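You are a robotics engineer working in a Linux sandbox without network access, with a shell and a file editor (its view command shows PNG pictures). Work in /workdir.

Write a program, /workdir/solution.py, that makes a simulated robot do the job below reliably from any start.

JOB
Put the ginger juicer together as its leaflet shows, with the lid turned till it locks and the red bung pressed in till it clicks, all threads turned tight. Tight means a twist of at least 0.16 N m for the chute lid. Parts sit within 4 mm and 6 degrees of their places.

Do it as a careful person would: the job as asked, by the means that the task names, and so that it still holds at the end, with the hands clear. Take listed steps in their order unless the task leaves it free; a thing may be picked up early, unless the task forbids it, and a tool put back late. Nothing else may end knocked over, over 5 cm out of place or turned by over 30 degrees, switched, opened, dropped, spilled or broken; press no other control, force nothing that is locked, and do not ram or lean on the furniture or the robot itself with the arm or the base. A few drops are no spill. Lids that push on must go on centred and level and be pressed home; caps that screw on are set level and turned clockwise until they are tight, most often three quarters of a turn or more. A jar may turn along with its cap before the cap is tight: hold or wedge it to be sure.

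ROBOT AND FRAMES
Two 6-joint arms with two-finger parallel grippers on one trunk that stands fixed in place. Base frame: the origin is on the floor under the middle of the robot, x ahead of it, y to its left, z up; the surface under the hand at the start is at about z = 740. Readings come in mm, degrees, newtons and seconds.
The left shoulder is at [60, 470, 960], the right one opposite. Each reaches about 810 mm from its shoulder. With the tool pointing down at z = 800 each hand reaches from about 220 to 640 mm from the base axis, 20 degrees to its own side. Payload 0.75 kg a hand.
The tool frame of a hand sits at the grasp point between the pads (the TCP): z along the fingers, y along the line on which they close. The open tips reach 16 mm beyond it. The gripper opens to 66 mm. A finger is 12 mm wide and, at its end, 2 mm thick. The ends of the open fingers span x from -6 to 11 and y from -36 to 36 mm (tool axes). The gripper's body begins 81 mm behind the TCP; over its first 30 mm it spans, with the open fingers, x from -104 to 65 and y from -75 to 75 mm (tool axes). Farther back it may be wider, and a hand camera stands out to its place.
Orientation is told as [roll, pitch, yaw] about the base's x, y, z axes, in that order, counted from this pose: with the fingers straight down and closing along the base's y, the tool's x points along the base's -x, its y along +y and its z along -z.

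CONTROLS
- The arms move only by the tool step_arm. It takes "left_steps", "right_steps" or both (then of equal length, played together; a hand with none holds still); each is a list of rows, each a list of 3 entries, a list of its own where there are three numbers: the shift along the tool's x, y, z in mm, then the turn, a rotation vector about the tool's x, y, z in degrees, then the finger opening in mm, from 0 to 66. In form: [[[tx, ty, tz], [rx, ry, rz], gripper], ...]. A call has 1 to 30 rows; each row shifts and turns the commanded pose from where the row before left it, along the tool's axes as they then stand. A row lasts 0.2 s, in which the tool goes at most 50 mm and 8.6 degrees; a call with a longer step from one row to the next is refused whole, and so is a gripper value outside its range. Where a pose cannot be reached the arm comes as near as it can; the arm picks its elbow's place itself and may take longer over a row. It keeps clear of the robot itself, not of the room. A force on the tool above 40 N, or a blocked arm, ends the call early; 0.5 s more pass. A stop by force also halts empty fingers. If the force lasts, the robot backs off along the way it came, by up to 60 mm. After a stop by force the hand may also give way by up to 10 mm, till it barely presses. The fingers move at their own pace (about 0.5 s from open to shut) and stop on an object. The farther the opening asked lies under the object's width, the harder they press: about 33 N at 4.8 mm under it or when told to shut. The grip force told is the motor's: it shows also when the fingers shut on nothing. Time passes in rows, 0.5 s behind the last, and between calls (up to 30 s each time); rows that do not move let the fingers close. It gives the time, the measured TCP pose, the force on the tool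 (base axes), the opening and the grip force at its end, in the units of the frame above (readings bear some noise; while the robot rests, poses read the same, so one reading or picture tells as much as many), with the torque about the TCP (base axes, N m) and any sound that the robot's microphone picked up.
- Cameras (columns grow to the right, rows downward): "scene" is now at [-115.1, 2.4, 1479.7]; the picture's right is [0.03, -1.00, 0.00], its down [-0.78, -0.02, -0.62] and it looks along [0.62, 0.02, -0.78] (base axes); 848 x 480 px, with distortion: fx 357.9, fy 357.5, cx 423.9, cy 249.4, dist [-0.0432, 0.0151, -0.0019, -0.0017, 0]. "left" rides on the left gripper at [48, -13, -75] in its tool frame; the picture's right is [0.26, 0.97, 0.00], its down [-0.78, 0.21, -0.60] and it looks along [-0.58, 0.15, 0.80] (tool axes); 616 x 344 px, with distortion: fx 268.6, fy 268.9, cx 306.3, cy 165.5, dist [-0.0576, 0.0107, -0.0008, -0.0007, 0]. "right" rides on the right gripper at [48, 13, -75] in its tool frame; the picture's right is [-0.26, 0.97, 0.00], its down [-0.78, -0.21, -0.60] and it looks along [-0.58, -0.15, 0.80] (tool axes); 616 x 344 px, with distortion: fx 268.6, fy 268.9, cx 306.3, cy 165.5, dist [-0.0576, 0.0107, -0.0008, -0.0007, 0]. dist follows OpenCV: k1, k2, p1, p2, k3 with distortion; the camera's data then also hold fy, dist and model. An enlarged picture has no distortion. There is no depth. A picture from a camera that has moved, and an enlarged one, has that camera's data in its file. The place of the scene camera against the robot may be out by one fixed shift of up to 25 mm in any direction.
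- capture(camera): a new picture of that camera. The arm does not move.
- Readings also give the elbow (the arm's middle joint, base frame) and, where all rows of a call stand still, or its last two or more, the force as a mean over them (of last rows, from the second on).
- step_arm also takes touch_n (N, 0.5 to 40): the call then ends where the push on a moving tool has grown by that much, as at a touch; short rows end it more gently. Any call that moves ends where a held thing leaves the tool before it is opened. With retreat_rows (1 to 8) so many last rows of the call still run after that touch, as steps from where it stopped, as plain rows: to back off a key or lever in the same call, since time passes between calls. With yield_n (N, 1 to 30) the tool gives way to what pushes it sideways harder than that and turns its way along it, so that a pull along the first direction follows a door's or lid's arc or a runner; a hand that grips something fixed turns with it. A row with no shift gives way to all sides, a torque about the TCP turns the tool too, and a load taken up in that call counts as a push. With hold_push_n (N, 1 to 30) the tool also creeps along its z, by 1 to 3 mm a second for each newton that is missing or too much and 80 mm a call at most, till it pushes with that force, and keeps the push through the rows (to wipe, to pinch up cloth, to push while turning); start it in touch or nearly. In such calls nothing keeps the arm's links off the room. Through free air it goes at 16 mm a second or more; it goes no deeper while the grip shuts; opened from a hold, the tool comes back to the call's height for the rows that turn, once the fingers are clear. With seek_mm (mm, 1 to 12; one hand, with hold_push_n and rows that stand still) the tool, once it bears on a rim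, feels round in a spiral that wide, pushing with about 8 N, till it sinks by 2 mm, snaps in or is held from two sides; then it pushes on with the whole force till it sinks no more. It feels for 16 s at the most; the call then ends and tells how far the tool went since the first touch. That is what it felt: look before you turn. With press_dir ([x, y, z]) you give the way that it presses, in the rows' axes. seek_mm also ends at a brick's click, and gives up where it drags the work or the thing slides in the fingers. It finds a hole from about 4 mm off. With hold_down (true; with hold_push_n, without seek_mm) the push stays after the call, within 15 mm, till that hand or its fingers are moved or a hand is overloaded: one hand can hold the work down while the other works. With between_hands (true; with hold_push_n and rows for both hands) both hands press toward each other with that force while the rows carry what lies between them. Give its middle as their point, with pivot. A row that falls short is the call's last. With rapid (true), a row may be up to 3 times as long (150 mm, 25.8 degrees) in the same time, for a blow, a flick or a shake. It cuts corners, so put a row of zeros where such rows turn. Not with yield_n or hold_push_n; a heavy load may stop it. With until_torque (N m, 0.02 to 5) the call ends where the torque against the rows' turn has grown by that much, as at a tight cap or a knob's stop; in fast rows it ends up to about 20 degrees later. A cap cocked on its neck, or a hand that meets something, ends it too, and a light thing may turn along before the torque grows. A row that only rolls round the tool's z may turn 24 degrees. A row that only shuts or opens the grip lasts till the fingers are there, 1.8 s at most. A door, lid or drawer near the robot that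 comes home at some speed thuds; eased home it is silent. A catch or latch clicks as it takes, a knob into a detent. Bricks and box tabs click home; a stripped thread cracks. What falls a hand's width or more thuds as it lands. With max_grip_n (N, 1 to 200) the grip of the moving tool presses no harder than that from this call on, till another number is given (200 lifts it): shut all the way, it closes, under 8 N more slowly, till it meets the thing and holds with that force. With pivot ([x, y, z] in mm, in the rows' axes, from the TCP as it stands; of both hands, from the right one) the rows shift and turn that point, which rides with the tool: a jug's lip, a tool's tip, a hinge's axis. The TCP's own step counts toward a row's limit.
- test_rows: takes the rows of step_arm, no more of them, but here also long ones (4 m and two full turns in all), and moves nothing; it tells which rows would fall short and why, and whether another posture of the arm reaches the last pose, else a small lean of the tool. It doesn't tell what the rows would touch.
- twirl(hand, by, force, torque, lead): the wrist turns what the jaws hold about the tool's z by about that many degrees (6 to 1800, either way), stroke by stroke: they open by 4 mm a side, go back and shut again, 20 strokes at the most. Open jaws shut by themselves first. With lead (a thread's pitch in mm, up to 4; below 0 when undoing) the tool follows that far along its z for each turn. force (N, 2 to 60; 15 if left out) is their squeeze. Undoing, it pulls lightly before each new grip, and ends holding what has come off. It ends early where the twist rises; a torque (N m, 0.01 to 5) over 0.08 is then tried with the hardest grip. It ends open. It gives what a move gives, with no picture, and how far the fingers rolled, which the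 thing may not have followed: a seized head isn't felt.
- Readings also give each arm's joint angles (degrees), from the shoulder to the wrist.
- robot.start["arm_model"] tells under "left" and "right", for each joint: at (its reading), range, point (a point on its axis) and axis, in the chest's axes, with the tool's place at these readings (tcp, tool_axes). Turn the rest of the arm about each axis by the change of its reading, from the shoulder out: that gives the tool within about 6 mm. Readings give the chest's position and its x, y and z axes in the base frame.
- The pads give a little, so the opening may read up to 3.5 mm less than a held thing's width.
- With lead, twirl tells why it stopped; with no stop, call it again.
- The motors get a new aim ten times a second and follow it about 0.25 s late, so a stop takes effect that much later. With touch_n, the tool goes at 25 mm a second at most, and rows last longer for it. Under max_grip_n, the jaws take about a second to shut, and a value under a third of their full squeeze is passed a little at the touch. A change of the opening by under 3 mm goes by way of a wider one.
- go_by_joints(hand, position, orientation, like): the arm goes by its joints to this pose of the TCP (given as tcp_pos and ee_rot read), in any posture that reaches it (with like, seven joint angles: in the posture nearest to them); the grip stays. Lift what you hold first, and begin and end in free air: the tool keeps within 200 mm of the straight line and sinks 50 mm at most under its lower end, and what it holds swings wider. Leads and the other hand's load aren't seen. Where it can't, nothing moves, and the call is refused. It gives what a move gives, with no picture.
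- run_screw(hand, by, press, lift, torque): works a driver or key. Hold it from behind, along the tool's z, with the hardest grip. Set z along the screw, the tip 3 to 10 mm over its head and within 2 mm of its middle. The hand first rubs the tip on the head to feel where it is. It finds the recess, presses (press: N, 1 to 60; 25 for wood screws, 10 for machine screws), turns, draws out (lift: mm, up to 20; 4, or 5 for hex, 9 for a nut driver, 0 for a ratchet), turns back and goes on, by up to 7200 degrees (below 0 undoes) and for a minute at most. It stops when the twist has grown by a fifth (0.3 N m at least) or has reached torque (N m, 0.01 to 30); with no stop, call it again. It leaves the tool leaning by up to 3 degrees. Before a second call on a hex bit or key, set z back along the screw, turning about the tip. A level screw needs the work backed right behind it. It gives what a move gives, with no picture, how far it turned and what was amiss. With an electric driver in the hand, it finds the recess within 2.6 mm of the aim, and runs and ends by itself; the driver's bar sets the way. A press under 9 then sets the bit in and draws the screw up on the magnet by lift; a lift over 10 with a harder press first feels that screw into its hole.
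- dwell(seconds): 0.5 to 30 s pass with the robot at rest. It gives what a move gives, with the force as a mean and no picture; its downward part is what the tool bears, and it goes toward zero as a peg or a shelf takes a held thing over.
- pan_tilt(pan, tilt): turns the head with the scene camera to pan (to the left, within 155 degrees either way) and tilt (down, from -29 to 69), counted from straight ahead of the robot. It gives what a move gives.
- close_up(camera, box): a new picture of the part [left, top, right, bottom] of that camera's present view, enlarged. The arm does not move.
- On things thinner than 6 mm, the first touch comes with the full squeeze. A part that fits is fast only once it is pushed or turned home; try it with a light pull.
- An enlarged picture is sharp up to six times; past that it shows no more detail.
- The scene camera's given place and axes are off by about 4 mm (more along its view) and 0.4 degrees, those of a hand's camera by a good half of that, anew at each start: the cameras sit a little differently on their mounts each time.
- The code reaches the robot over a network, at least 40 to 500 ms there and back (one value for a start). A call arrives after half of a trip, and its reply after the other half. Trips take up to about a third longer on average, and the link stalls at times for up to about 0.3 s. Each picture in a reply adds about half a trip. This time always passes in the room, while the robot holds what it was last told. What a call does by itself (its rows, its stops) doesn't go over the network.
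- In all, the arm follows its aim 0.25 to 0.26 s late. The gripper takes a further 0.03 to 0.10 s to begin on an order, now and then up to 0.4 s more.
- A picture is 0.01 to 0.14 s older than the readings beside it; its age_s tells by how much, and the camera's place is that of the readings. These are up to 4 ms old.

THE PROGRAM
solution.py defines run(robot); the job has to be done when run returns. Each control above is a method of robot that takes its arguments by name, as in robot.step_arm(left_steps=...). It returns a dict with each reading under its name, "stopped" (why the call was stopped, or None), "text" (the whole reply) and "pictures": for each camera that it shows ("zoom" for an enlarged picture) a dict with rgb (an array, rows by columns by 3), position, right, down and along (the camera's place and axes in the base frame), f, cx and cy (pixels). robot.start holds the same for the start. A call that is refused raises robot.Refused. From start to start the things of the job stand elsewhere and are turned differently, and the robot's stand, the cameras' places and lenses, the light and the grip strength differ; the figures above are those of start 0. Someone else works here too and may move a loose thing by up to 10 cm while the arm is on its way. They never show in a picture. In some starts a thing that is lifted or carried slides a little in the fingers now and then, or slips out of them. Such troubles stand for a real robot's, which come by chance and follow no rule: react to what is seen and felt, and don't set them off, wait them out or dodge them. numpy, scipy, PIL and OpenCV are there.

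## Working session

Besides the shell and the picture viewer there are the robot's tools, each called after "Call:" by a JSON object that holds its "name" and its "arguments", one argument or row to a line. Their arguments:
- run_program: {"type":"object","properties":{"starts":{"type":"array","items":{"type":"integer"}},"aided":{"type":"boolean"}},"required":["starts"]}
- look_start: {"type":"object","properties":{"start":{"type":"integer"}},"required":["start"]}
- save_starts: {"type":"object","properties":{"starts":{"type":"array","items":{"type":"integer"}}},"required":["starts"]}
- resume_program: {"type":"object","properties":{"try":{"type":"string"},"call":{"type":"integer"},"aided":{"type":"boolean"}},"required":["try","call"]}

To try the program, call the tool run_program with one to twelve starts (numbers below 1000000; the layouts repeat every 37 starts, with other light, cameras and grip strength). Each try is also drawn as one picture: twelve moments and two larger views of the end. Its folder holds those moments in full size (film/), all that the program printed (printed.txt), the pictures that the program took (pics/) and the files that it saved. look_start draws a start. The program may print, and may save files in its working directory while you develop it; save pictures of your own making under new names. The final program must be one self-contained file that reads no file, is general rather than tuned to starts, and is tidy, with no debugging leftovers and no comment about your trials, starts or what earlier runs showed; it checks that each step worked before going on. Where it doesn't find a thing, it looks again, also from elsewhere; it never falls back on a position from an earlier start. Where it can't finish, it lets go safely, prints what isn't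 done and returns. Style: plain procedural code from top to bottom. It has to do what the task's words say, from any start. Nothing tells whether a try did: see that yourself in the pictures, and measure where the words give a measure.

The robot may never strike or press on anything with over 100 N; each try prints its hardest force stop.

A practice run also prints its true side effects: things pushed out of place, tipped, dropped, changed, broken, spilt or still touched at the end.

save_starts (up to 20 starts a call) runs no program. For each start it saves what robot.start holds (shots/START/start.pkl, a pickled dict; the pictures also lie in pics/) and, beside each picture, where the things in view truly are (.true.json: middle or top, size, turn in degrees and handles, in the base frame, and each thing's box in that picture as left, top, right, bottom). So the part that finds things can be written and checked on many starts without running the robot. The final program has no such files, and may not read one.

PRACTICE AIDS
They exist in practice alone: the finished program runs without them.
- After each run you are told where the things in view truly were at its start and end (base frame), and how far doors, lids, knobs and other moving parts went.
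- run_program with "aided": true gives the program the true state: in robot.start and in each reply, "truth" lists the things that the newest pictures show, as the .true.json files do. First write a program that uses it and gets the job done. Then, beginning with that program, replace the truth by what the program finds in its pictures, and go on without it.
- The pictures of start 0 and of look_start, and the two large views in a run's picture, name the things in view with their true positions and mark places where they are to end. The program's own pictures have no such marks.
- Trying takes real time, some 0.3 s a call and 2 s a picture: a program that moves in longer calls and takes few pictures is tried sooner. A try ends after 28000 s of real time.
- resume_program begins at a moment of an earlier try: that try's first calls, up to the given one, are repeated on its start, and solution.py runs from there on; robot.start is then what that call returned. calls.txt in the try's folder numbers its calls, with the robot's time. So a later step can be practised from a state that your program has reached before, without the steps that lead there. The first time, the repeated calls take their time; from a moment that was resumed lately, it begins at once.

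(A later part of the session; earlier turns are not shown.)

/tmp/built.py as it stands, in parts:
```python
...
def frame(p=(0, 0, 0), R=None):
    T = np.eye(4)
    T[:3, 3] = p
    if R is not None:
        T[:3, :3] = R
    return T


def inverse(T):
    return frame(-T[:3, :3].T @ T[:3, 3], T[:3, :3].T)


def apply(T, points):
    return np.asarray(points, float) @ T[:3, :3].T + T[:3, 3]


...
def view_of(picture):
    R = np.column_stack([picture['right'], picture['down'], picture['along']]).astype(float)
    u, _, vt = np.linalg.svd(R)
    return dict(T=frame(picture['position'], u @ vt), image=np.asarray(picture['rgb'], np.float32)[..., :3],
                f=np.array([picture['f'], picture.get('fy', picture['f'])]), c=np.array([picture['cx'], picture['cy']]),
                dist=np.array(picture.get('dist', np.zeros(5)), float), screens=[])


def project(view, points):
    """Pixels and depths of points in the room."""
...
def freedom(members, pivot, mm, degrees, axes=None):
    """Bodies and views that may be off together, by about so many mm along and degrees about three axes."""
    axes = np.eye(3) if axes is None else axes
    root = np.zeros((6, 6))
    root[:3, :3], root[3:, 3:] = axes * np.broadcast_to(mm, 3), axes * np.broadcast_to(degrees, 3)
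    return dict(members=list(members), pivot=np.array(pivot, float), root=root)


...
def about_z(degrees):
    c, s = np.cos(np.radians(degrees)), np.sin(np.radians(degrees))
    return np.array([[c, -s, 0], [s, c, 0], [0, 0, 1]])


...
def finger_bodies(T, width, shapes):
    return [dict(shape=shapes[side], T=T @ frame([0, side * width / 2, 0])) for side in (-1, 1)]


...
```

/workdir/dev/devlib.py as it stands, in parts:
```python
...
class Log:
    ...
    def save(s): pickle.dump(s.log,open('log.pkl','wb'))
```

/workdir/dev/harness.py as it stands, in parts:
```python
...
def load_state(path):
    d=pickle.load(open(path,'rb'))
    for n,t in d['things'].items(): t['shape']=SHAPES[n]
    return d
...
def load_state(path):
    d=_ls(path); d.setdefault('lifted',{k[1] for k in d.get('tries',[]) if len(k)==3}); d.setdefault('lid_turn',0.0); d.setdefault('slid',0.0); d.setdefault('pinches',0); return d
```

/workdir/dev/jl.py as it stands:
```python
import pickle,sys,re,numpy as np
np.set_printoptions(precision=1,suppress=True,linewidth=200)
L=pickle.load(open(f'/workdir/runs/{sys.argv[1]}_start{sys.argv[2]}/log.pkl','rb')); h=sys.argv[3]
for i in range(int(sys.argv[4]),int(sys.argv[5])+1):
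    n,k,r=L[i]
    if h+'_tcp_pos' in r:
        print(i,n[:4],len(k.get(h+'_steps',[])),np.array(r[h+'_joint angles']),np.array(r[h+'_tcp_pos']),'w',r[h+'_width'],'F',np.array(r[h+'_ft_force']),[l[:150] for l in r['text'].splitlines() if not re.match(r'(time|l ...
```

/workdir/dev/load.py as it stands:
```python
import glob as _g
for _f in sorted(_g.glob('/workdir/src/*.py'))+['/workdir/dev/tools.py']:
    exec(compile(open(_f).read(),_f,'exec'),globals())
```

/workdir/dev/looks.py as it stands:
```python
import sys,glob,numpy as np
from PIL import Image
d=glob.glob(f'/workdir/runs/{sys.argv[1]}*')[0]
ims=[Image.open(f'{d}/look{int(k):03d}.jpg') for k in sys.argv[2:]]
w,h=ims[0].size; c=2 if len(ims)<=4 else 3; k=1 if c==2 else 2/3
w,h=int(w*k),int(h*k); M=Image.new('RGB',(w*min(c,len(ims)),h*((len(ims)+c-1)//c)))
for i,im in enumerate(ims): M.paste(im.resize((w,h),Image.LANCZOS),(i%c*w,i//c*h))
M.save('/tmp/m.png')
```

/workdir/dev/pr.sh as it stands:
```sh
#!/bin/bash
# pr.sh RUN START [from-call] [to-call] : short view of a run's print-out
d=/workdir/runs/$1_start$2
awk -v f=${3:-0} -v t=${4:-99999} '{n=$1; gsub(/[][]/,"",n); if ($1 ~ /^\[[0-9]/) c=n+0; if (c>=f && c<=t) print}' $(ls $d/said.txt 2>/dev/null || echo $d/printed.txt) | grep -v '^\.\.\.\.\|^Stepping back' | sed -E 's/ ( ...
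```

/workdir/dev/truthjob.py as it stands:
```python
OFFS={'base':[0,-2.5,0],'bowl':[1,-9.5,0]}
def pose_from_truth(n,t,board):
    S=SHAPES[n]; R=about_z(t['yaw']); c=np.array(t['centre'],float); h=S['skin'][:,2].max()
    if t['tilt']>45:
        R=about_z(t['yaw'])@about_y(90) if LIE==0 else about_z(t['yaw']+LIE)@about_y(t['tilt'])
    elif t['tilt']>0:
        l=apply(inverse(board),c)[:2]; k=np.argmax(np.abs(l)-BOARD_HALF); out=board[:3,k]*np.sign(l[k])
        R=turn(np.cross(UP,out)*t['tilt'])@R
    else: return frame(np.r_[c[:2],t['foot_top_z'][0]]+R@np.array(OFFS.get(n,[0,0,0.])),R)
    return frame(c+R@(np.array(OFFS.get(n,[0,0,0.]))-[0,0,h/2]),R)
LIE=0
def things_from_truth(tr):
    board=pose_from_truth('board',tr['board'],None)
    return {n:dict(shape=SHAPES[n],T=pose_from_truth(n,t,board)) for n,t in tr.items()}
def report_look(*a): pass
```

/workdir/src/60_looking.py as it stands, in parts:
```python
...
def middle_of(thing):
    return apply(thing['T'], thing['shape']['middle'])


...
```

```bash
cd /workdir; python dev/jl.py 037 6 right 421 432 | cut -c1-200; python - <<'E'
import pickle
L=pickle.load(open('/workdir/runs/037_start6/log.pkl','rb'))
for i in range(420,433):
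    for t in L[i][2].get('truth',[]):
        if 'pusher' in t['name']: print(i,L[i][0],{k:v for k,v in t.items() if k not in('box','name','handles')})
E
bash dev/pr.sh 037 1 262 330 | grep -v 'nudge' | cut -c1-170
```

```text
422 go_b 0 [ -23.3   20.4    0.   129.6   44.7   57.3 -147.4] [ 346.4 -464.7  807.4] w 44.0 F [ 2.5 -1.3  4.3] []
423 step 6 [ -23.3   25.5    0.   129.6   47.4   53.4 -151.6] [ 346.5 -464.5  779.5] w 44.0 F [-0.9  0.   4.7] []
424 step 1 [ -23.3   25.6    0.   129.6   47.6   53.4 -152. ] [ 346.2 -464.1  779. ] w 23.2 F [-2.5  0.8  4.7] []
425 step 6 [ -23.2   19.9    0.   130.1   44.9   56.6 -147.5] [ 345.9 -464.7  807.6] w 20.5 F [ 6.7 -2.3 -9. ] []
427 step 30 [ 3.  12.6  0.  64.3 23.1 97.7 11.3] [ 486.8 -369.8 1124.4] w 20.5 F [-12.3  -0.9  -5.7] []
428 step 26 [ 37.4  44.1   0.   29.4   6.2  75.6 164.5] [ 556.8  -64.  1049.1] w 19.7 F [-4.1 -3.9 -0.1] []
431 step 0 [ 37.4  44.    0.   29.9   6.2  75.3 164.5] [ 556.8  -63.9 1046.8] w 19.7 F [5.2 3.7 4.5] []
432 step 1 [ 37.4  44.    0.   30.1   6.2  75.2 164.5] [ 557.   -64.  1046.2] w 28.6 F [11.7  9.3  5.8] ['heard: thud']
420 step_arm {'centre': [342.0, -438.0, 760.0], 'size': [42.0, 42.0, 78.0], 'yaw': 4.0, 'tilt': 82, 'foot_top_z': [725.0, 794.0]}
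421 capture {'centre': [342.0, -438.0, 760.0], 'size': [42.0, 42.0, 78.0], 'yaw': 4.0, 'tilt': 82, 'foot_top_z': [725.0, 794.0]}
422 go_by_joints {'centre': [342.0, -438.0, 760.0], 'size': [42.0, 42.0, 78.0], 'yaw': 4.0, 'tilt': 82, 'foot_top_z': [725.0, 794.0]}
423 step_arm {'centre': [342.0, -438.0, 760.0], 'size': [42.0, 42.0, 78.0], 'yaw': 4.0, 'tilt': 82, 'foot_top_z': [725.0, 794.0]}
424 step_arm {'centre': [342.0, -438.0, 760.0], 'size': [42.0, 42.0, 78.0], 'yaw': 4.0, 'tilt': 82, 'foot_top_z': [725.0, 794.0]}
425 step_arm {'centre': [343.0, -441.0, 778.0], 'size': [42.0, 42.0, 78.0], 'yaw': 1.0, 'tilt': 82, 'foot_top_z': [743.0, 812.0]}
426 capture {'centre': [343.0, -441.0, 778.0], 'size': [42.0, 42.0, 78.0], 'yaw': 1.0, 'tilt': 82, 'foot_top_z': [743.0, 812.0]}
427 step_arm {'centre': [497.0, -357.0, 1090.0], 'size': [42.0, 42.0, 78.0], 'yaw': -76.0, 'tilt': 50, 'foot_top_z': [1049.0, 1132.0]}
428 step_arm {'centre': [566.0, -48.0, 1018.0], 'size': [42.0, 42.0, 78.0], 'yaw': 170.0, 'tilt': 12, 'foot_top_z': [974.0, 1062.0]}
429 capture {'centre': [566.0, -48.0, 1018.0], 'size': [42.0, 42.0, 78.0], 'yaw': 170.0, 'tilt': 12, 'foot_top_z': [974.0, 1062.0]}
430 close_up {'centre': [566.0, -48.0, 1018.0], 'size': [42.0, 42.0, 78.0], 'yaw': 170.0, 'tilt': 12, 'foot_top_z': [974.0, 1062.0]}
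431 step_arm {'centre': [566.0, -48.0, 1016.0], 'size': [42.0, 42.0, 78.0], 'yaw': 170.0, 'tilt': 12, 'foot_top_z': [972.0, 1060.0]}
432 step_arm {'centre': [705.0, 6.0, 770.0], 'size': [42.0, 42.0, 78.0], 'yaw': -32.0, 'tilt': 100, 'foot_top_z': [735.0, 805.0]}
[264] look r all=0.91/287 shift [0.8 -0.7 0.4 -0.3 -0.2 -0.2] strainer: e [-0.5 -1.4 0.8] tilt 0.0/0 foot 752.0
[266] look r all=0.91/251 shift [0.3 -0.3 0.2 -0. -0. -0.1] strainer: e [-0.3 -1.3 0.8] tilt 0.0/0 foot 752.0
[267] take miss [-0.46 -0.95 -0.76]
[268] width 3.4
[270] look r all=0.90/58 shift [0.2 -0.1 0.1 -0. -0.1 -0.1] strainer: e [-0. -1.1 1.4] tilt 0.8/1 foot 781.0
[271] TROUBLE a move was stopped: stopped in row 8 (right hand): the held thing left the tool; the commanded pose is now the measured one ['stopped in row 8 (right hand):
[273] look r strai=0.24/150 all=0.84/761 shift [-1.3 0.6 -0.8 0.2 -0. 0.1] strainer: e [-29.1 48.6 172.1] tilt 2.3/0 foot 752.0
[273] hold -0.7875272759030594 0.0 (0.2445984142083328, 150)
[280] juicer [0.79]
[280] SURVEY missing [] fix [-15.49 -13.12] 
[280] STEP move_part ['strainer'] 93
[280] PLAN strainer right (32, 50.5, 3.3, 1) tilt 22 cost 1.6 
[283] look r auger=0.63/90 all=0.82/403 shift [0.9 0.9 0.3 -0.3 0.1 0.2] strainer: e [-0.8 0.8 0.8] tilt 0.0/0 foot 752.0
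[285] look r auger=0.66/74 all=0.83/374 shift [-0.3 0.3 -0. -0.2 0.1 0.] strainer: e [-0.6 0.9 0.8] tilt 0.0/0 foot 752.0
[287] take miss [0.49 0.28 0.34]
[288] width 3.1
[290] look r all=0.88/97 shift [0.1 -0.2 -0.2 -0.1 -0.1 0.1] strainer: e [-1. -0.3 0.5] tilt 0.6/1 foot 781.0
[293] look r all=0.80/2664 shift [-0.7 -0.2 -0.2 0.1 -0.1 -0.2] strainer: e [-1.3 1.2 0.8] tilt 0.6/1 foot 930.0
[294] hover miss [-0.1 -0.06 -1.4]
[296] look r bowl=0.69/518 all=0.79/2588 shift [-0. 0.1 -0.1 0.1 -0. -0.] strainer: e [-0.8 1.4 0.4] tilt 0.2/0 foot 918.0
[301] hover miss [0.57 -0.31 0.57]
[303] look r bowl=0.63/111 all=0.81/665 shift [0.2 -0.4 0.5 0. 0. -0.] strainer: e [-0.6 0.6 1.2] tilt 0.0/0 foot 902.0
[303] entry miss [-0.52 -0.73 -0.85]
[305] look all=0.81/618 shift [-0.4 0.2 0.1 -0. -0. 0.] strainer: e [-1. 0.3 1.2] tilt 0.3/0 foot 867.0
[305] seat miss strainer [-0.72 -2.06 -0.84]
[309] look r auger=0.60/103 all=0.84/3226 shift [0.1 0.2 -0.3 0. -0.1 -0.] strainer: e [-0.9 1. 0.7] tilt 0.1/0 foot 857.0
[309] refit strainer [(162, 0.88, ([555.7, -56.9, 856.8]), 0.1), (-10, 0.47, ([556.3, -55.5, 867.8]), 1.8)]
[309] seated? strainer [1.08 -0.54 -0.41] 0.05906368135536567
[309] STEP move_part ['auger'] 98
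[309] PLAN auger right (0, 49, 16.0, 1) tilt 22 cost 1.0 
[311] look r all=0.81/239 shift [-0.5 0. -1.1 0. 0.2 0.1] auger: e [-1.6 -1.2 -0.4] tilt 0.0/0 foot 752.0
[313] look r all=0.83/229 shift [-0.3 -0.2 0.2 0.2 0.1 -0.] auger: e [-1.6 -1.1 -0.4] tilt 0.0/0 foot 752.0
[315] take miss [0.42 -0.36 0.02]
[316] width 14.8
[318] look r all=0.95/17 shift [-0.1 -0. 0. -0. 0. -0.] auger: e [-1.5 -1.1 4.] tilt 2.6/0 foot 752.0
[318] hold 13.028964932158928 0.0 (0.8936657377423162, 107)
[318] TROUBLE the auger is not in the hand ['taken']
[325] juicer [0.82]
[325] SURVEY missing [] fix [-15.49 -13.12] 
[325] STEP move_part ['auger'] 103
[325] PLAN auger right (0, 49, 16.0, 1) tilt 22 cost 0.7 
[328] look r all=0.89/249 shift [0.1 0.2 -0.2 -0.1 0.4 0.1] auger: e [-0.7 -0.4 -0.4] tilt 0.0/0 foot 752.0
[330] look r all=0.89/228 shift [0.4 0.1 0.2 0.1 0.1 0.] auger: e [-0.6 -0.6 -0.4] tilt 0.0/0 foot 752.0
```

```bash
cd /workdir; bash dev/pr.sh 037 11 88 106 | grep -v 'nudge' | cut -c1-190; python dev/jl.py 037 11 left 98 105 | cut -c1-160; bash dev/pr.sh 037 28 310 440 | grep -v 'nudge' | cut -c1-150
```

```text
[91] look r auger=0.41/19 all=0.84/1757 shift [0.1 -0.1 -0.2 0.2 0. 0.] sieve: e [0.8 0.3 -0.2] tilt 0.1/0 foot 820.0
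[91] refit sieve [(120, 0.97, ([623.5, -35. , 820.]), 0.5), (97, 0.97, ([623.5, -35. , 820.1]), 0.6)]
[91] seated? sieve [-0.41 0.34 0.62] 0.45811268077854805
[91] STEP move_part ['bowl'] 51
[91] PLAN bowl left (-42.7, 54.5, 3.7, 1) tilt 22 cost 1.6 
[95] look l all=0.81/425 shift [-1.9 1.8 1.7 0.2 0.5 0.1] bowl: e [-1.1 0.9 -0.3] tilt 0.0/0 foot 752.0
[97] look l all=0.76/417 shift [0.4 -0. -0.2 0.1 -0. 0.] bowl: e [-1.3 0.9 -0.3] tilt 0.0/0 foot 752.0
[98] take miss [-0.31 0.59 0.32]
[99] width 2.9
[101] look l all=0.87/79 shift [-0.2 0.3 -0.9 0.1 0. 0.] bowl: e [-0.8 1.4 -0.8] tilt 0.3/0 foot 780.0
[102] TROUBLE a move was stopped: stopped in row 8 (left hand): the force on the tool passed its limit at 40 N (the readings are from after the stop); the commanded pose is now the measured 
[103] look l board=0.55/22 base=0.46/174 pulp =0.58/30 all=0.49/226 shift [-0.5 0.6 -1.2 0.2 0.4 0.1] bowl: e [5.8 -0.5 1.1] tilt 5.0/6 foot 880.0
98 step 4 [20.3 61.6  0.  37.8 -4.1 98.3 -7.8] [559.6 300.1 811.5] w 23.8 F [-20.    8.2   1.9] []
99 step 1 [20.3 61.7  0.  37.6 -4.1 98.2 -7.8] [560.1 299.8 811.5] w 2.9 F [-6.5  2.4  2.7] []
100 step 6 [ 20.3  59.7   0.   36.   -4.  101.7  -8.1] [559.7 299.7 840.2] w 2.9 F [ 0.8 -0.3 -8.2] []
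102 step 30 [ 20.3  54.3   0.   24.3  -4.6 113.4  -9.9] [562.8 299.3 951.1] w 2.9 F [-0.7  0.3 -5.2] ['stops so far: 1, the hardest at 40 N', 'stopped in row 8 
104 step 22 [-19.  -36.7   0.  111.    1.1 104.7 -10.6] [ 213.5  518.9 1117.7] w 2.9 F [5.3 0.4 5.8] ['stops so far: 1, the hardest at 40 N']
105 step 0 [-19.  -36.7   0.  111.    1.1 104.7 -10.6] [ 213.4  518.8 1117.5] w 2.9 F [5.3 1.1 4.8] ['stops so far: 1, the hardest at 40 N']
[311] look l cage=0.62/66 bowl=0.60/44 all=0.84/568 shift [-0.2 -0.2 -0.2 -0.1 -0.1 0.] strainer: e [0.8 -0.1 -0.4] tilt 0.3/1 foot 902.0
[311] entry miss [-0.41 -0.72 -2.38]
[313] look l base=0.67/89 all=0.84/545 shift [-0.2 -0.4 0.1 0.1 -0. -0.] strainer: e [0.1 -0.2 -0.] tilt 0.4/1 foot 870.0
[313] seat miss strainer [-0.12 -1.85 0.96]
[317] look l base=0.69/534 all=0.82/2500 shift [-0.2 0.1 -0.1 -0. -0. 0.1] strainer: e [0. -0.3 0.7] tilt 0.2/0 foot 857.0
[317] refit strainer [(111, 0.9, ([576. , 31. , 856.7]), 0.0), (5, 0.52, ([572.7, 32.3, 869.7]), 1.2)]
[317] seated? strainer [1.58 0.07 -0.49] 0.03859848505201947
[317] STEP move_part ['auger'] 129
[317] PLAN auger left (0, 49, 16.0, 1) tilt 37 cost 2.9 
[319] look l auger=0.12/205 all=0.25/243 shift [-1. 0.3 0.4 0. -0. 0.] auger: e [53.5 53.8 -0.4] tilt 0.0/0 foot 752.0
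[319] TROUBLE the auger is not where it was ['taken']
[329] juicer [0.82]
[329] SURVEY missing [] fix [15.17 1.58] 
[329] STEP move_part ['auger'] 132
[329] PLAN auger left (0, 49, 16.0, 1) tilt 37 cost 2.9 
[332] look l strai=0.55/16 all=0.84/1008 shift [-12.5 -2.4 6. 0.9 -3. 2.3] auger: e [0.6 0.1 -0.4] tilt 0.0/0 foot 752.0
[335] look l base=0.56/57 all=0.83/259 shift [-3.9 3.4 -3.7 1.7 0.3 0.3] auger: e [-0.1 0.5 -0.4] tilt 0.0/0 foot 752.0
[337] look l base=0.56/44 all=0.80/259 shift [-0.1 -0.6 -0.4 0.1 0. 0.1] auger: e [-0.2 0.3 -0.4] tilt 0.0/0 foot 752.0
[338] take miss [-0.12 -0.48 0.16]
[339] width 15.0
[341] look l all=0.80/99 shift [-1. -0.2 -1.1 0.3 0.1 -0.5] auger: e [-1. 0.5 -0.8] tilt 1.1/0 foot 780.0
[345] look l cage=0.61/358 auger=0.63/279 all=0.81/2443 shift [-2.6 -2.5 -1.5 0.9 0.6 -0.3] auger: e [1.1 1. 0.5] tilt 2.3/1 foot 930.0
[346] hover miss [-0.31 0.48 -2.43]
[348] look l cage=0.65/366 auger=0.63/277 all=0.80/2451 shift [-0.4 -0.2 -0.1 0.1 0.1 -0.1] auger: e [0.9 0.9 1.1] tilt 0.7/1 foot 916.0
[348] hover miss [-0.35 -0.08 1.26]
[350] look l strai=0.59/126 all=0.82/906 shift [-0.1 -0.3 0.2 0. 0. -0.1] auger: e [0.6 0.8 0.2] tilt 0.4/1 foot 901.0
[350] entry miss [-0.4 -1.5 -1.61]
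[353] look l pulp =0.68/72 auger=0.69/122 all=0.86/803 shift [0. -0.2 0. 0.1 0. -0.1] auger: e [0.3 1.6 2.3] tilt 4.4/3 foot 867.0
[353] seat miss auger [-0.07 2.13 10.55]
[356] look l all=0.85/664 shift [0.3 -0.4 -0.2 0.2 -0. -0.2] auger: e [0.6 1.4 2.6] tilt 2.8/2 foot 868.0
[360] look l base=0.69/91 all=0.86/736 shift [-0.7 -0.3 0.1 0.1 -0. -0.2] auger: e [1.4 1.3 0.3] tilt 5.2/4 foot 866.0
[360] seat miss auger [1.08 1.65 8.57]
[362] TROUBLE the hand cannot bring the auger to its place ['stops so far: 1, the hardest at 40 N', 'stopped in row 7 (left hand): the force on the to
[363] look l base=0.32/90 pulp =0.14/38 cage=0.45/77 bowl=0.25/125 strai=0.37/179 all=0.37/544 shift [-1.2 -0.8 -0.2 0.2 0. 0.] auger: e [0.5 0.8 1.5]
[371] juicer [0.51, 0.41, 0.39, 0.41, 0.42, 0.35]
[371] SURVEY missing [] fix [15.17 1.58] auger:e7
[371] STEP move_part ['auger'] 149
[374] look l cage=0.64/360 auger=0.61/301 all=0.80/2394 shift [0. -0. -0. 0.1 0.1 -0.1] auger: e [0. 0.6 1.3] tilt 8.1/8 foot 912.0
[376] hover miss [0.59 -0.17 0.58]
[378] look l auger=0.63/301 all=0.80/2494 shift [-1.1 1.3 -0.5 0. 0.1 0.1] auger: e [1. -0.2 0.9] tilt 0.6/1 foot 919.0
[378] TROUBLE a pose is out of reach ['5.30 times; it has an f, cx and cy of its own']
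[379] look l bowl=0.64/141 strai=0.52/138 all=0.78/1018 shift [-0.1 0.1 -0.1 -0. 0. 0.] auger: e [0.9 -0.3 1.] tilt 0.8/1 foot 919.0
[388] juicer [0.85]
[388] SURVEY missing [] fix [15.17 1.58] auger:e4
[388] STEP move_part ['auger'] 153
[391] look l all=0.96/24 shift [-0.6 0.2 0.1 0.1 0.1 -0.1] auger: e [1. -1.1 0.3] tilt 0.7/1 foot 770.0
[392] hover miss [0.58 1.36 -2.1]
[393] look shift [-0.8 0.2 0.1 0. 0.1 -0.1] auger: e [0.6 -0.9 0.3] tilt 1.1/2 foot 755.0
[393] hover miss [0.76 1.52 1.67]
[395] look shift [-0.8 0.2 0.3 -0. 0.1 -0.1] auger: e [0.2 -0.3 -0.2] tilt 0.3/0 foot 752.0
[395] seat miss auger [1.51 -2.56 0.18]
[399] look l board=0.59/50 all=0.74/356 shift [-0.1 0.3 -0.7 0.3 0.2 -0.2] auger: e [-0.2 0.4 -0.4] tilt 0.0/0 foot 752.0
[399] refit auger [(72, 0.72, ([375.1, -63.4, 752.8]), 2.8), (61, 0.74, ([375. , -63.5, 752.8]), 2.8)]
[399] STEP move_part ['auger'] 154
[399] PLAN auger left (0, 49, 16.0, 1) tilt 37 cost 2.3 
[402] look l all=0.78/349 shift [-1.4 0.5 0.1 -0.3 0.2 -0.3] auger: e [-0.5 -0.6 2.6] tilt 2.8/0 foot 752.0
[404] look l all=0.77/341 shift [-0.2 0.2 -0. -0.1 0. -0.] auger: e [-0.6 -0.5 2.7] tilt 3.8/0 foot 752.0
[406] take miss [0.64 1.23 0.13]
[407] width 14.6
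[409] look l all=0.89/111 shift [-0.5 0.4 0.1 -0.1 0. -0.] auger: e [-1. 0.4 0.8] tilt 1.8/2 foot 779.0
[412] look l cage=0.64/311 auger=0.61/218 all=0.79/2169 shift [0.1 -0.4 0.3 -0. 0.1 -0.2] auger: e [0.5 0.6 0.7] tilt 0.2/0 foot 930.0
[413] hover miss [-0.88 -0.94 -3.02]
[415] look l cage=0.63/310 auger=0.69/213 all=0.81/2097 shift [0.2 -0.1 0.3 -0. 0. -0.] auger: e [0.4 0.2 1.6] tilt 0.3/0 foot 918.0
[419] hover miss [0.19 -0.07 1.79]
[421] look l strai=0.67/123 all=0.83/1045 shift [-0.2 -0.1 -0.3 -0.1 -0. -0.] auger: e [0.5 0.6 -0.2] tilt 0.1/0 foot 902.0
[421] entry miss [0.93 -0.51 -1.98]
[425] look l all=0.88/904 shift [0. -0.3 0.2 -0.1 -0.1 -0.1] auger: e [0.1 0.5 -0.8] tilt 5.6/5 foot 865.0
[425] seat miss auger [-1.09 0.9 6.55]
[428] look l all=0.85/745 shift [0.3 -0.5 0.4 -0.1 0.1 -0.1] auger: e [-0.2 0.9 1.] tilt 0.2/1 foot 874.0
[431] look l all=0.88/762 shift [-0.1 -0.1 0. -0.1 -0. -0.1] auger: e [-0.6 -0.1 1.2] tilt 3.3/1 foot 858.0
[431] seat miss auger [-2.75 -0.77 -1.58]
[435] look l strai=0.69/185 all=0.79/1895 shift [0.2 -0. 0.1 0. 0.1 -0.] auger: e [-0.3 0.4 -0.1] tilt 0.1/0 foot 857.0
[435] refit auger [(51, 0.78, ([566.2, 37. , 856.9]), 0.7), (38, 0.76, ([564.6, 36.1, 858.]), 2.4)]
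[435] seated? auger [-0.06 -1.11 -0.29] 0.6787477788940567
[435] STEP move_part ['lid'] 161
[435] PLAN lid right (0, 40, 48.6, 1) tilt 50 cost 1.8 
[439] look r all=0.93/405 shift [-0. 0.3 -0.1 0.1 0. 0.] lid: e [-1.4 0.1 1.2] tilt 10.1/10 foot 739.0
```

```bash
cd /workdir; python dev/jl.py 037 28 left 349 378 | cut -c1-250; python dev/looks.py 037_start28 353 356 360 363; python - <<'E'
import pickle
L=pickle.load(open('/workdir/runs/037_start11/log.pkl','rb'))
print(L[102][2]['text'][:1500]); print([ [round(x,1) for x in r[0]+r[1]] for r in L[102][1]['left_steps'][:12]])
L=pickle.load(open('/workdir/runs/037_start28/log.pkl','rb'))
for i in range(349,364):
    print(i,L[i][0],[(t['name'][-5:],t['centre'],t['yaw'],t['tilt']) for t in L[i][2].get('truth',[]) if t['name'][-5:] in('auger',' base')])
E
```

```text
349 step 4 [ 35.6  47.5   0.   42.5  15.7  54.1 156.9] [586.3  39.6 962.6] w 15.0 F [ 25.2 -17.    1.4] []
351 step 11 [ 35.3  48.2   0.   47.8  17.7  47.7 154. ] [589.7  40.2 930.1] w 14.6 F [ 2.5 -1.9  8.6] []
352 go_b 0 [ 35.3  48.2   0.   47.9  17.6  47.5 154. ] [589.6  40.2 929.4] w 14.6 F [ 4.6 -2.4  8.8] []
354 step 5 [ 35.1  44.6   0.   56.5  21.1  38.9 150.5] [588.5  43.4 929. ] w 14.3 F [ 19.6 -13.5  -2.6] []
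355 step 11 [ 30.8  52.2   0.   42.1  34.7  55.6 125.5] [591.8  43.7 930.7] w 14.3 F [-21.2  12.2  -2.6] []
357 go_b 0 [ 30.7  50.3   0.   46.9  37.8  51.3 121.4] [591.6  43.2 930.2] w 14.3 F [ 23.9 -13.2  -2.9] []
358 step 3 [ 30.6  50.2   0.   47.9  39.3  49.8 120.1] [592.8  42.1 929.5] w 14.3 F [ 5.8 -1.3 10.8] []
359 go_b 0 [ 30.6  50.2   0.   48.   39.6  49.7 119.9] [593.   41.9 929.3] w 14.3 F [ 7.4 -3.1 12.2] []
361 step 6 [ 29.5  47.8   0.   54.9  48.7  44.9 111.5] [593.2  47.  928.6] w 14.3 F [ 22.2 -11.9  -4.6] []
362 step 7 [ 30.8  54.4   0.   36.2  31.8  62.5 129.3] [586.8  46.7 931.9] w 14.3 F [ 19.5 -10.8   5.8] ['stops so far: 1, the hardest at 40 N', 'stopped in row 7 (left hand): the force on the tool passed its limit at 40 N (the readings are from afte
364 step 30 [ 30.8  57.2   0.   27.   28.6  71.2 133.8] [583.4  52.1 944.1] w 14.3 F [-0.4 -0.6  2.7] ['stops so far: 2, the hardest at 40 N', 'stopped in row 6 (left hand): the force on the tool passed its limit at 40 N (the readings are from after 
365 step 0 [ 30.9  57.3   0.   27.4  28.6  71.3 133.8] [582.2  52.5 940.5] w 14.3 F [ 7.5 -3.9  2.2] ['stops so far: 2, the hardest at 40 N']
372 step 5 [ 34.   44.4   0.   46.2  21.8  54.7 149.3] [578.5  47.1 977. ] w 14.3 F [ 24.1 -15.6   1.5] ['stops so far: 2, the hardest at 40 N']
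375 go_b 0 [ 35.3  54.6   0.   23.8  14.   73.1 156.4] [577.6  46.7 975.3] w 14.3 F [-15.5  12.2  -4.2] ['stops so far: 2, the hardest at 40 N']
376 go_b 0 [ 35.3  55.9   0.   20.3  14.   74.7 156.8] [578.6  45.5 981.5] w 14.3 F [-14.5  10.3  -4. ] ['stops so far: 2, the hardest at 40 N']
time: 218.8
left_tcp_pos: [562.8, 299.3, 951.1]
left_ee_rot: [2.5, 12.5, -28.5]
left_ft_force: [-0.7, 0.3, -5.2]
left_ft_torque: [0.09, 0.21, 0.01]
left_width: 2.9
left_finger_force: 22.3
left_joint angles: [20.3, 54.3, 0.0, 24.3, -4.6, 113.4, -9.9]
left_elbow: [321.0, 373.2, 1087.1]
right_tcp_pos: [214.7, -519.8, 1118.5]
right_ee_rot: [-0.3, -0.3, -164.7]
right_ft_force: [-0.3, -0.4, 1.0]
right_ft_torque: [-0.01, 0.12, 0.01]
right_width: 66.0
right_finger_force: 0.0
right_joint angles: [-17.9, -35.4, 0.0, 110.1, 0.1, 105.7, 146.8]
right_elbow: [-59.1, -431.0, 1239.0]
left joints allow a turn about the tool's z of: [160.0, -180.0]
chest position: [-0.0, 0.1, 959.9]
chest axes: [[1.0, 0.0, -0.0001], [0.0, 1.0, 0.0], [0.0001, 0.0, 1.0]]
head pan, tilt: [0.0, 50.0]
stops so far: 1, the hardest at 40 N
stopped in row 8 (left hand): the force on the tool passed its limit at 40 N (the readings are from after the stop); the commanded pose is now the measured one
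[[2.7, -0.2, -8.2, 0.1, -0.2, 0.0], [8.2, 1.4, -22.4, -0.2, 0.0, -0.1], [9.3, 0.6, -21.9, -0.0, 0.0, -0.0], [10.5, 0.3, -21.4, 0.0, 0.0, -0.0], [11.7, 0.1, -20.8, 0.0, 0.0, -0.1], [7.5, -0.1, -12.1, 0.0, 0.0, -0.0], [3.9, -0.1, -6.0, 0.0, 0.0, -0.0], [-3.2, -2.8, 3.5, -0.2, -0.2, 2.6], [-6.1, -4.0, -0.6, -0.7, -1.5, 6.1], [-6.5, -3.5, -0.6, -0.8, -1.5, 6.1], [-6.8, -2.9, -0.6, -0.9, -1.4, 6.1], [-7.1, -2.2, -0.6, -1.1, -1.3, 6.1]]
349 step_arm [(' base', [593.0, 32.0, 816.0], -91.0, 0), ('auger', [590.0, 30.0, 930.0], 7.0, 1)]
350 capture [(' base', [593.0, 32.0, 816.0], -91.0, 0), ('auger', [590.0, 30.0, 930.0], 7.0, 1)]
351 step_arm [(' base', [593.0, 32.0, 816.0], -91.0, 0), ('auger', [592.0, 31.0, 898.0], 9.0, 3)]
352 go_by_joints [(' base', [593.0, 32.0, 816.0], -91.0, 0), ('auger', [592.0, 31.0, 897.0], 9.0, 3)]
353 capture [(' base', [593.0, 32.0, 816.0], -91.0, 0), ('auger', [592.0, 31.0, 897.0], 10.0, 3)]
354 step_arm [(' base', [593.0, 32.0, 816.0], -91.0, 0), ('auger', [591.0, 32.0, 897.0], 11.0, 2)]
355 step_arm [(' base', [593.0, 32.0, 816.0], -91.0, 0), ('auger', [591.0, 32.0, 897.0], -8.0, 2)]
356 capture [(' base', [593.0, 32.0, 816.0], -91.0, 0), ('auger', [591.0, 32.0, 897.0], -8.0, 2)]
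357 go_by_joints [(' base', [593.0, 32.0, 816.0], -91.0, 0), ('auger', [591.0, 31.0, 897.0], -6.0, 2)]
358 step_arm [(' base', [593.0, 32.0, 816.0], -91.0, 0), ('auger', [591.0, 30.0, 897.0], -6.0, 4)]
359 go_by_joints [(' base', [593.0, 32.0, 816.0], -91.0, 0), ('auger', [591.0, 30.0, 897.0], -6.0, 4)]
360 capture [(' base', [593.0, 32.0, 816.0], -91.0, 0), ('auger', [591.0, 30.0, 897.0], -5.0, 4)]
361 step_arm [(' base', [593.0, 32.0, 816.0], -91.0, 0), ('auger', [591.0, 32.0, 896.0], -5.0, 2)]
362 step_arm [(' base', [588.0, 36.0, 816.0], -91.0, 0), ('auger', [586.0, 36.0, 898.0], -2.0, 2)]
363 capture [(' base', [588.0, 36.0, 816.0], -91.0, 0), ('auger', [586.0, 36.0, 898.0], -2.0, 2)]
```

View /tmp/m.png

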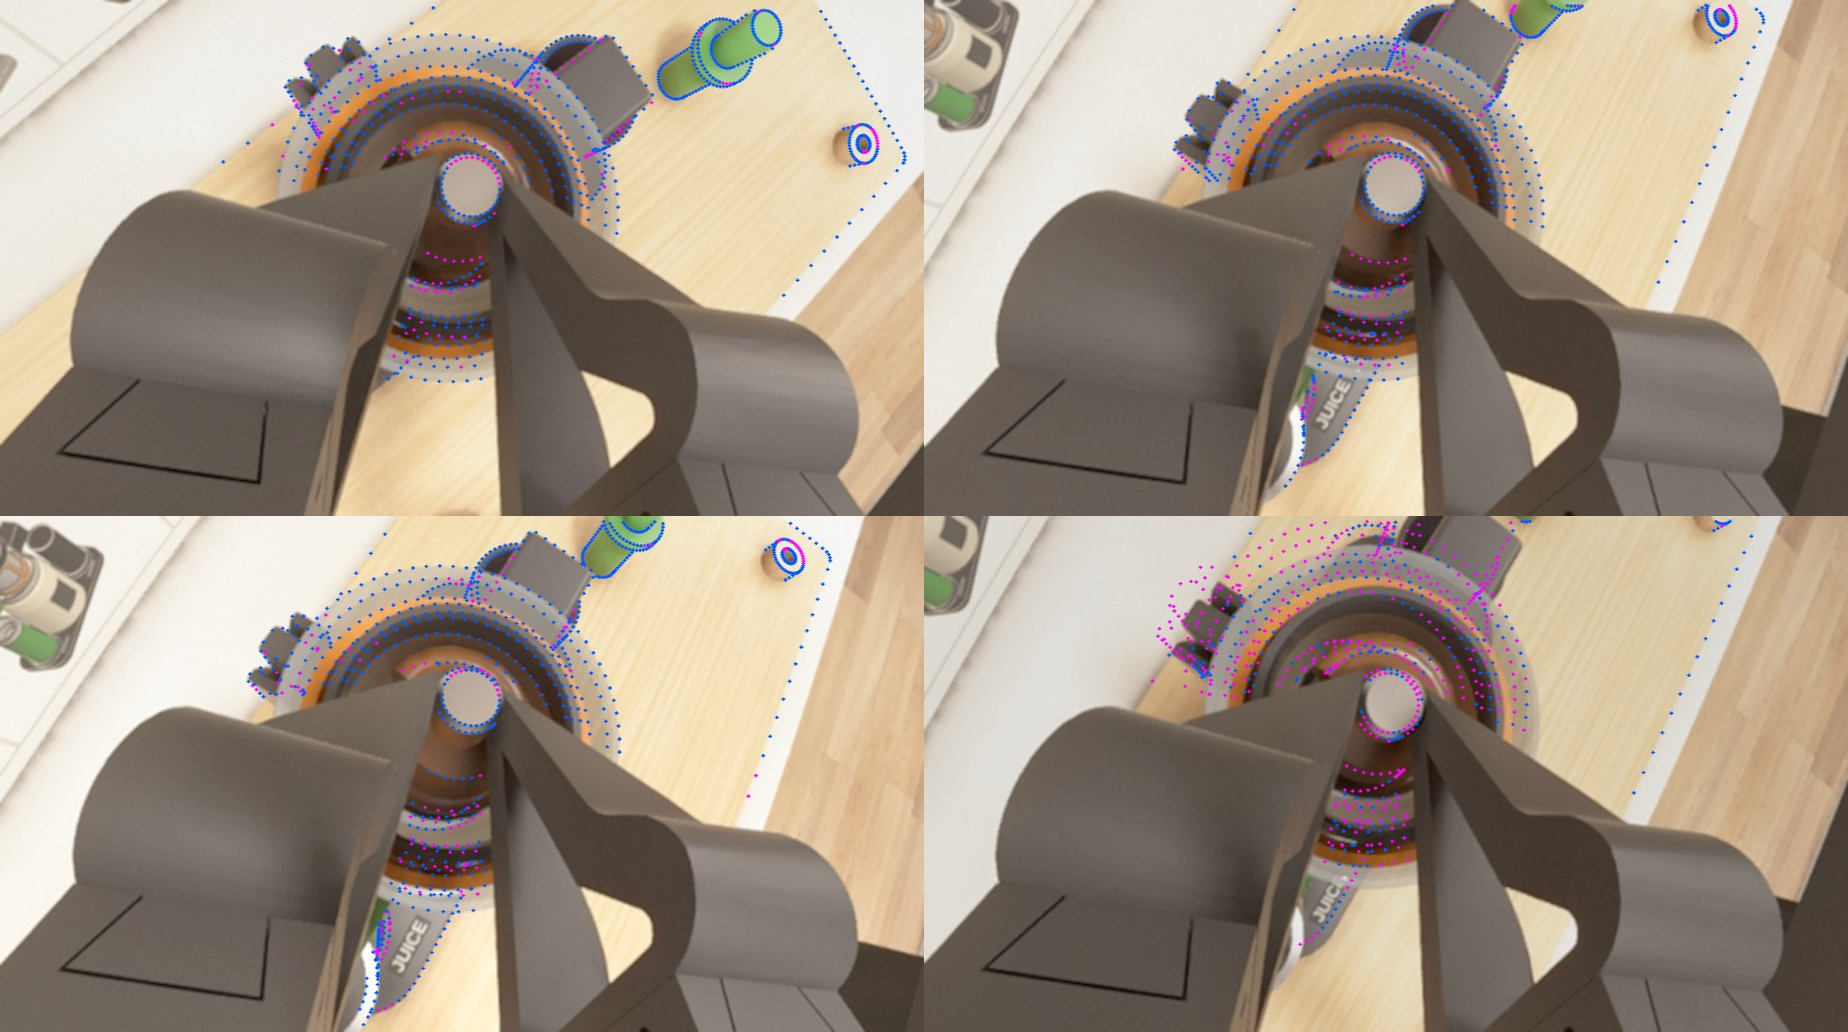

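```bash
cd /workdir; for s in 1 4 6 11 12 14 15 27 28 30 32; do echo -n "$s: "; grep 'seat miss auger' runs/037_start$s/printed.txt | sed -E 's/.*\[ *([-0-9.e]+) +([-0-9.e]+) +([-0-9.e]+) *\]/\3/' | tr '\n' ' '; echo; done; ls runs/037_start28/pics | sed -n '1,12p' | tr '\n' ' '; cat > dev/pics.py <<'E'
def pic_files(run):
    """call number -> picture file"""
    L=pickle.load(open(f'/workdir/runs/{run}/log.pkl','rb'))
    files=sorted(f for f in glob.glob(f'/workdir/runs/{run}/pics/*.png') if not os.path.basename(f).startswith('000_'))
    calls=[(i,c) for i,(n,k,r) in enumerate(L) if i for c in r.get('pictures',{})]
    assert len(files)==len(calls),(len(files),len(calls))
    return L,{i:f for (i,c),f in zip(calls,files)}
def view_at(L,files,i):
    p=dict(next(iter(L[i][2]['pictures'].values()))); p['rgb']=np.asarray(Image.open(files[i]).convert('RGB')); return view_of(p)
def calls_between(run,a,b,what='look'):
    f=f'/workdir/runs/{run}/said.txt'; f=f if os.path.exists(f) else f'/workdir/runs/{run}/printed.txt'
    out=[];on=False
    for l in open(f):
        if a in l: on=True; out.append([])
        elif on and b in l: on=False
        elif on and what in l: out[-1].append(int(l[1:l.index(']')]))
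    return out
E
export OMP_NUM_THREADS=1; python - <<'E'
exec(open('/workdir/dev/harness.py').read()); exec(open('/workdir/dev/pics.py').read())
ims=[]
for s in (1,4,6,11,12,14,15,27,28,30,32):
    run=f'037_start{s}'; L,F=pic_files(run); c=calls_between(run,'PLAN auger','take miss')[0]
    print(s,c,os.path.basename(F[c[-1]]),[t['yaw'] for t in L[c[-1]][2]['truth'] if 'auger' in t['name']])
    ims.append(Image.open(F[c[-1]]).convert('RGB').crop((200,0,420,200)).resize((440,400),Image.LANCZOS))
M=Image.new('RGB',(440*4,1200))
for i,im in enumerate(ims): M.paste(im,(i%4*440,i//4*400))
M.save('/tmp/m.png')
E
```

```text
1: 1.46 
4: -1.62 
6: 0.54 
11: 9.78 -1.25 
12: -2.5 
14: -1.63 
15: 0.47 
27: 0.88 3.26 
28: 10.55 8.57 0.18 6.55 -1.58 
30: 0.21 
32: 0.57 
000_left.json 000_left.png 000_right.json 000_right.png 000_scene.json 000_scene.png 006_scene.json 006_scene.png 007_zoom.json 007_zoom.png 008_zoom.json 008_zoom.png 1 [311, 313] 349_right.png [-69.0]
4 [272, 274] 310_left.png [158.0]
6 [303, 305] 340_right.png [-31.0]
11 [224, 226] 258_left.png [-161.0]
12 [289, 291] 325_left.png [-149.0]
14 [307, 309] 349_left.png [106.0]
15 [250, 252] 285_left.png [-62.0]
27 [338, 340] 374_left.png [60.0]
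28 [319] 355_left.png [-83.0]
30 [223, 225] 257_left.png [6.0]
32 [292, 294] 331_left.png [-99.0]
```

View /tmp/m.png

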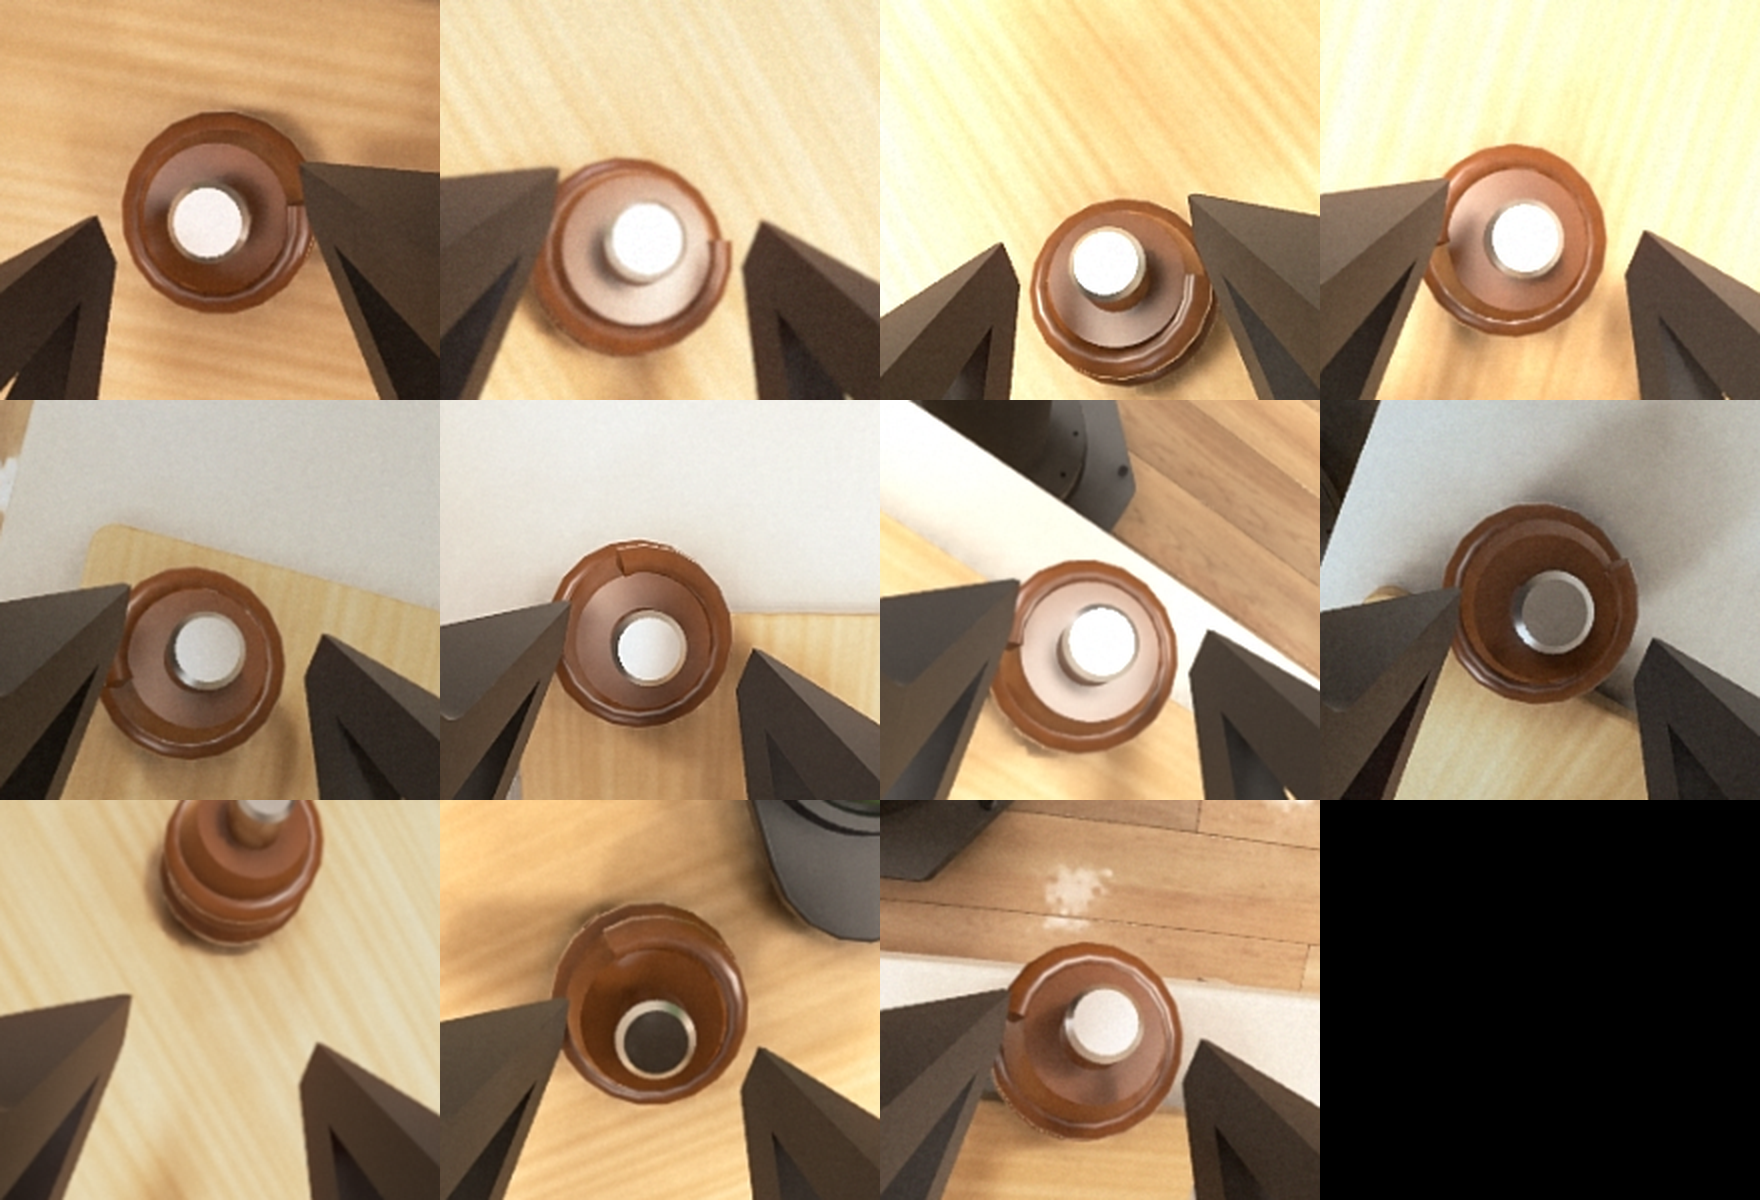

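```bash
cd /workdir; export OMP_NUM_THREADS=1; sed -n 1,30p dev/truthjob.py | cut -c1-220; cat > /tmp/aug1.py <<'E'
exec(open('/workdir/dev/harness.py').read()); exec(open('/workdir/dev/pics.py').read())
out=[]
for run in [f'037_start{s}' for s in (1,4,6,11,12,14,15,27,28,30,32)]+['034_start13','032_start0','032_start3','032_start7','032_start10','032_start30']:
  try: L,F=pic_files(run)
  except Exception as e: print(run,e); continue
  st=load_state(sorted(glob.glob(f'/workdir/runs/{run}/state*.pkl'))[0])
  for c in calls_between(run,'PLAN auger','take miss'):
    for i in c[-2:]:
      if L[i][0]!='capture': i-=1
      tr=[t for t in L[i][2]['truth'] if 'auger' in t['name']]
      if not tr or tr[0]['tilt']>2: continue
      tr=tr[0]; v=view_at(L,F,i); h=L[i][1]['camera']; arm=st['arms'][h]
      tool=v['T']@inverse(arm['nominal']); v['T']=tool@arm['camera']; v['screens']=finger_bodies(tool,36.,FINGER_SCREENS)
      th=dict(shape=SHAPES['auger'],T=frame(np.array(tr['centre'])-27.6*UP,about_z(tr['yaw'])))
      sh=fit([v],[th],[freedom([th],middle_of(th),8,[3,3,0.01])],guesses=500)[0]
      sh=fit([v],[th],[freedom([th],middle_of(th),2,[2,2,0.01])],guesses=50)[0]
      print(run,i,np.round(sh,2))
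      if sh[0]>0.6: out.append((run,i,v,th['T']))
pickle.dump(out,open('/tmp/aug.pkl','wb'))
rows=[]
for run,i,v,T in out:
    a=np.radians(np.arange(-180,180,1.0)); r=np.arange(14,25,0.35)
    P=np.stack([np.outer(r,np.cos(a)),np.outer(r,np.sin(a)),np.full((len(r),len(a)),38.)],-1)
    px=project(v,apply(T,P.reshape(-1,3)))[0].reshape(len(r),len(a),2).astype(np.float32)
    rows.append(cv2.remap(v['image'],px,None,cv2.INTER_LINEAR)); rows.append(np.zeros((2,360,3)))
im=np.vstack(rows).clip(0,255).astype(np.uint8); n=len(im)//2+1
im=np.vstack([im,np.zeros((2*n-len(im),360,3),np.uint8)])
Image.fromarray(np.hstack([im[:n],im[n:]])).resize((1440,2*n)).save('/tmp/m.png')
E
python /tmp/aug1.py | tr '\n' ';'
```

```text
OFFS={'base':[0,-2.5,0],'bowl':[1,-9.5,0]}
def pose_from_truth(n,t,board):
    S=SHAPES[n]; R=about_z(t['yaw']); c=np.array(t['centre'],float); h=S['skin'][:,2].max()
    if t['tilt']>45:
        R=about_z(t['yaw'])@about_y(90) if LIE==0 else about_z(t['yaw']+LIE)@about_y(t['tilt'])
    elif t['tilt']>0:
        l=apply(inverse(board),c)[:2]; k=np.argmax(np.abs(l)-BOARD_HALF); out=board[:3,k]*np.sign(l[k])
        R=turn(np.cross(UP,out)*t['tilt'])@R
    else: return frame(np.r_[c[:2],t['foot_top_z'][0]]+R@np.array(OFFS.get(n,[0,0,0.])),R)
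    return frame(c+R@(np.array(OFFS.get(n,[0,0,0.]))-[0,0,h/2]),R)
LIE=0
def things_from_truth(tr):
    board=pose_from_truth('board',tr['board'],None)
    return {n:dict(shape=SHAPES[n],T=pose_from_truth(n,t,board)) for n,t in tr.items()}
def report_look(*a): pass
037_start1 311 [  0.9 234. ];037_start1 313 [  0.83 230.  ];037_start1 328 [  0.86 240.  ];037_start1 330 [  0.85 233.  ];037_start4 272 [  0.81 244.  ];037_start4 274 [  0.8 231. ];037_start6 303 [  0.83 238.  ];037_start6 305 [  0.82 231.  ];037_start11 224 [  0.85 233.  ];037_start11 226 [  0.77 225.  ];037_start12 289 [  0.8 243. ];037_start12 291 [  0.84 224.  ];037_start14 307 [  0.84 250.  ];037_start14 309 [  0.83 235.  ];037_start15 250 [  0.86 229.  ];037_start15 252 [  0.85 229.  ];037_start27 362 [  0.77 229.  ];037_start27 364 [  0.82 239.  ];037_start28 319 [  0.81 152.  ];037_start28 335 [  0.88 207.  ];037_start28 337 [  0.84 227.  ];037_start28 402 [  0.68 231.  ];037_start28 404 [  0.78 226.  ];037_start30 223 [  0.81 249.  ];037_start30 225 [  0.78 238.  ];034_start13 345 [  0.84 248.  ];034_start13 347 [  0.85 236.  ];032_start0 297 [  0.82 246.  ];032_start0 299 [  0.85 241.  ];032_start30 226 [  0.88 244.  ];032_start30 228 [  0.83 242.  ];
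```

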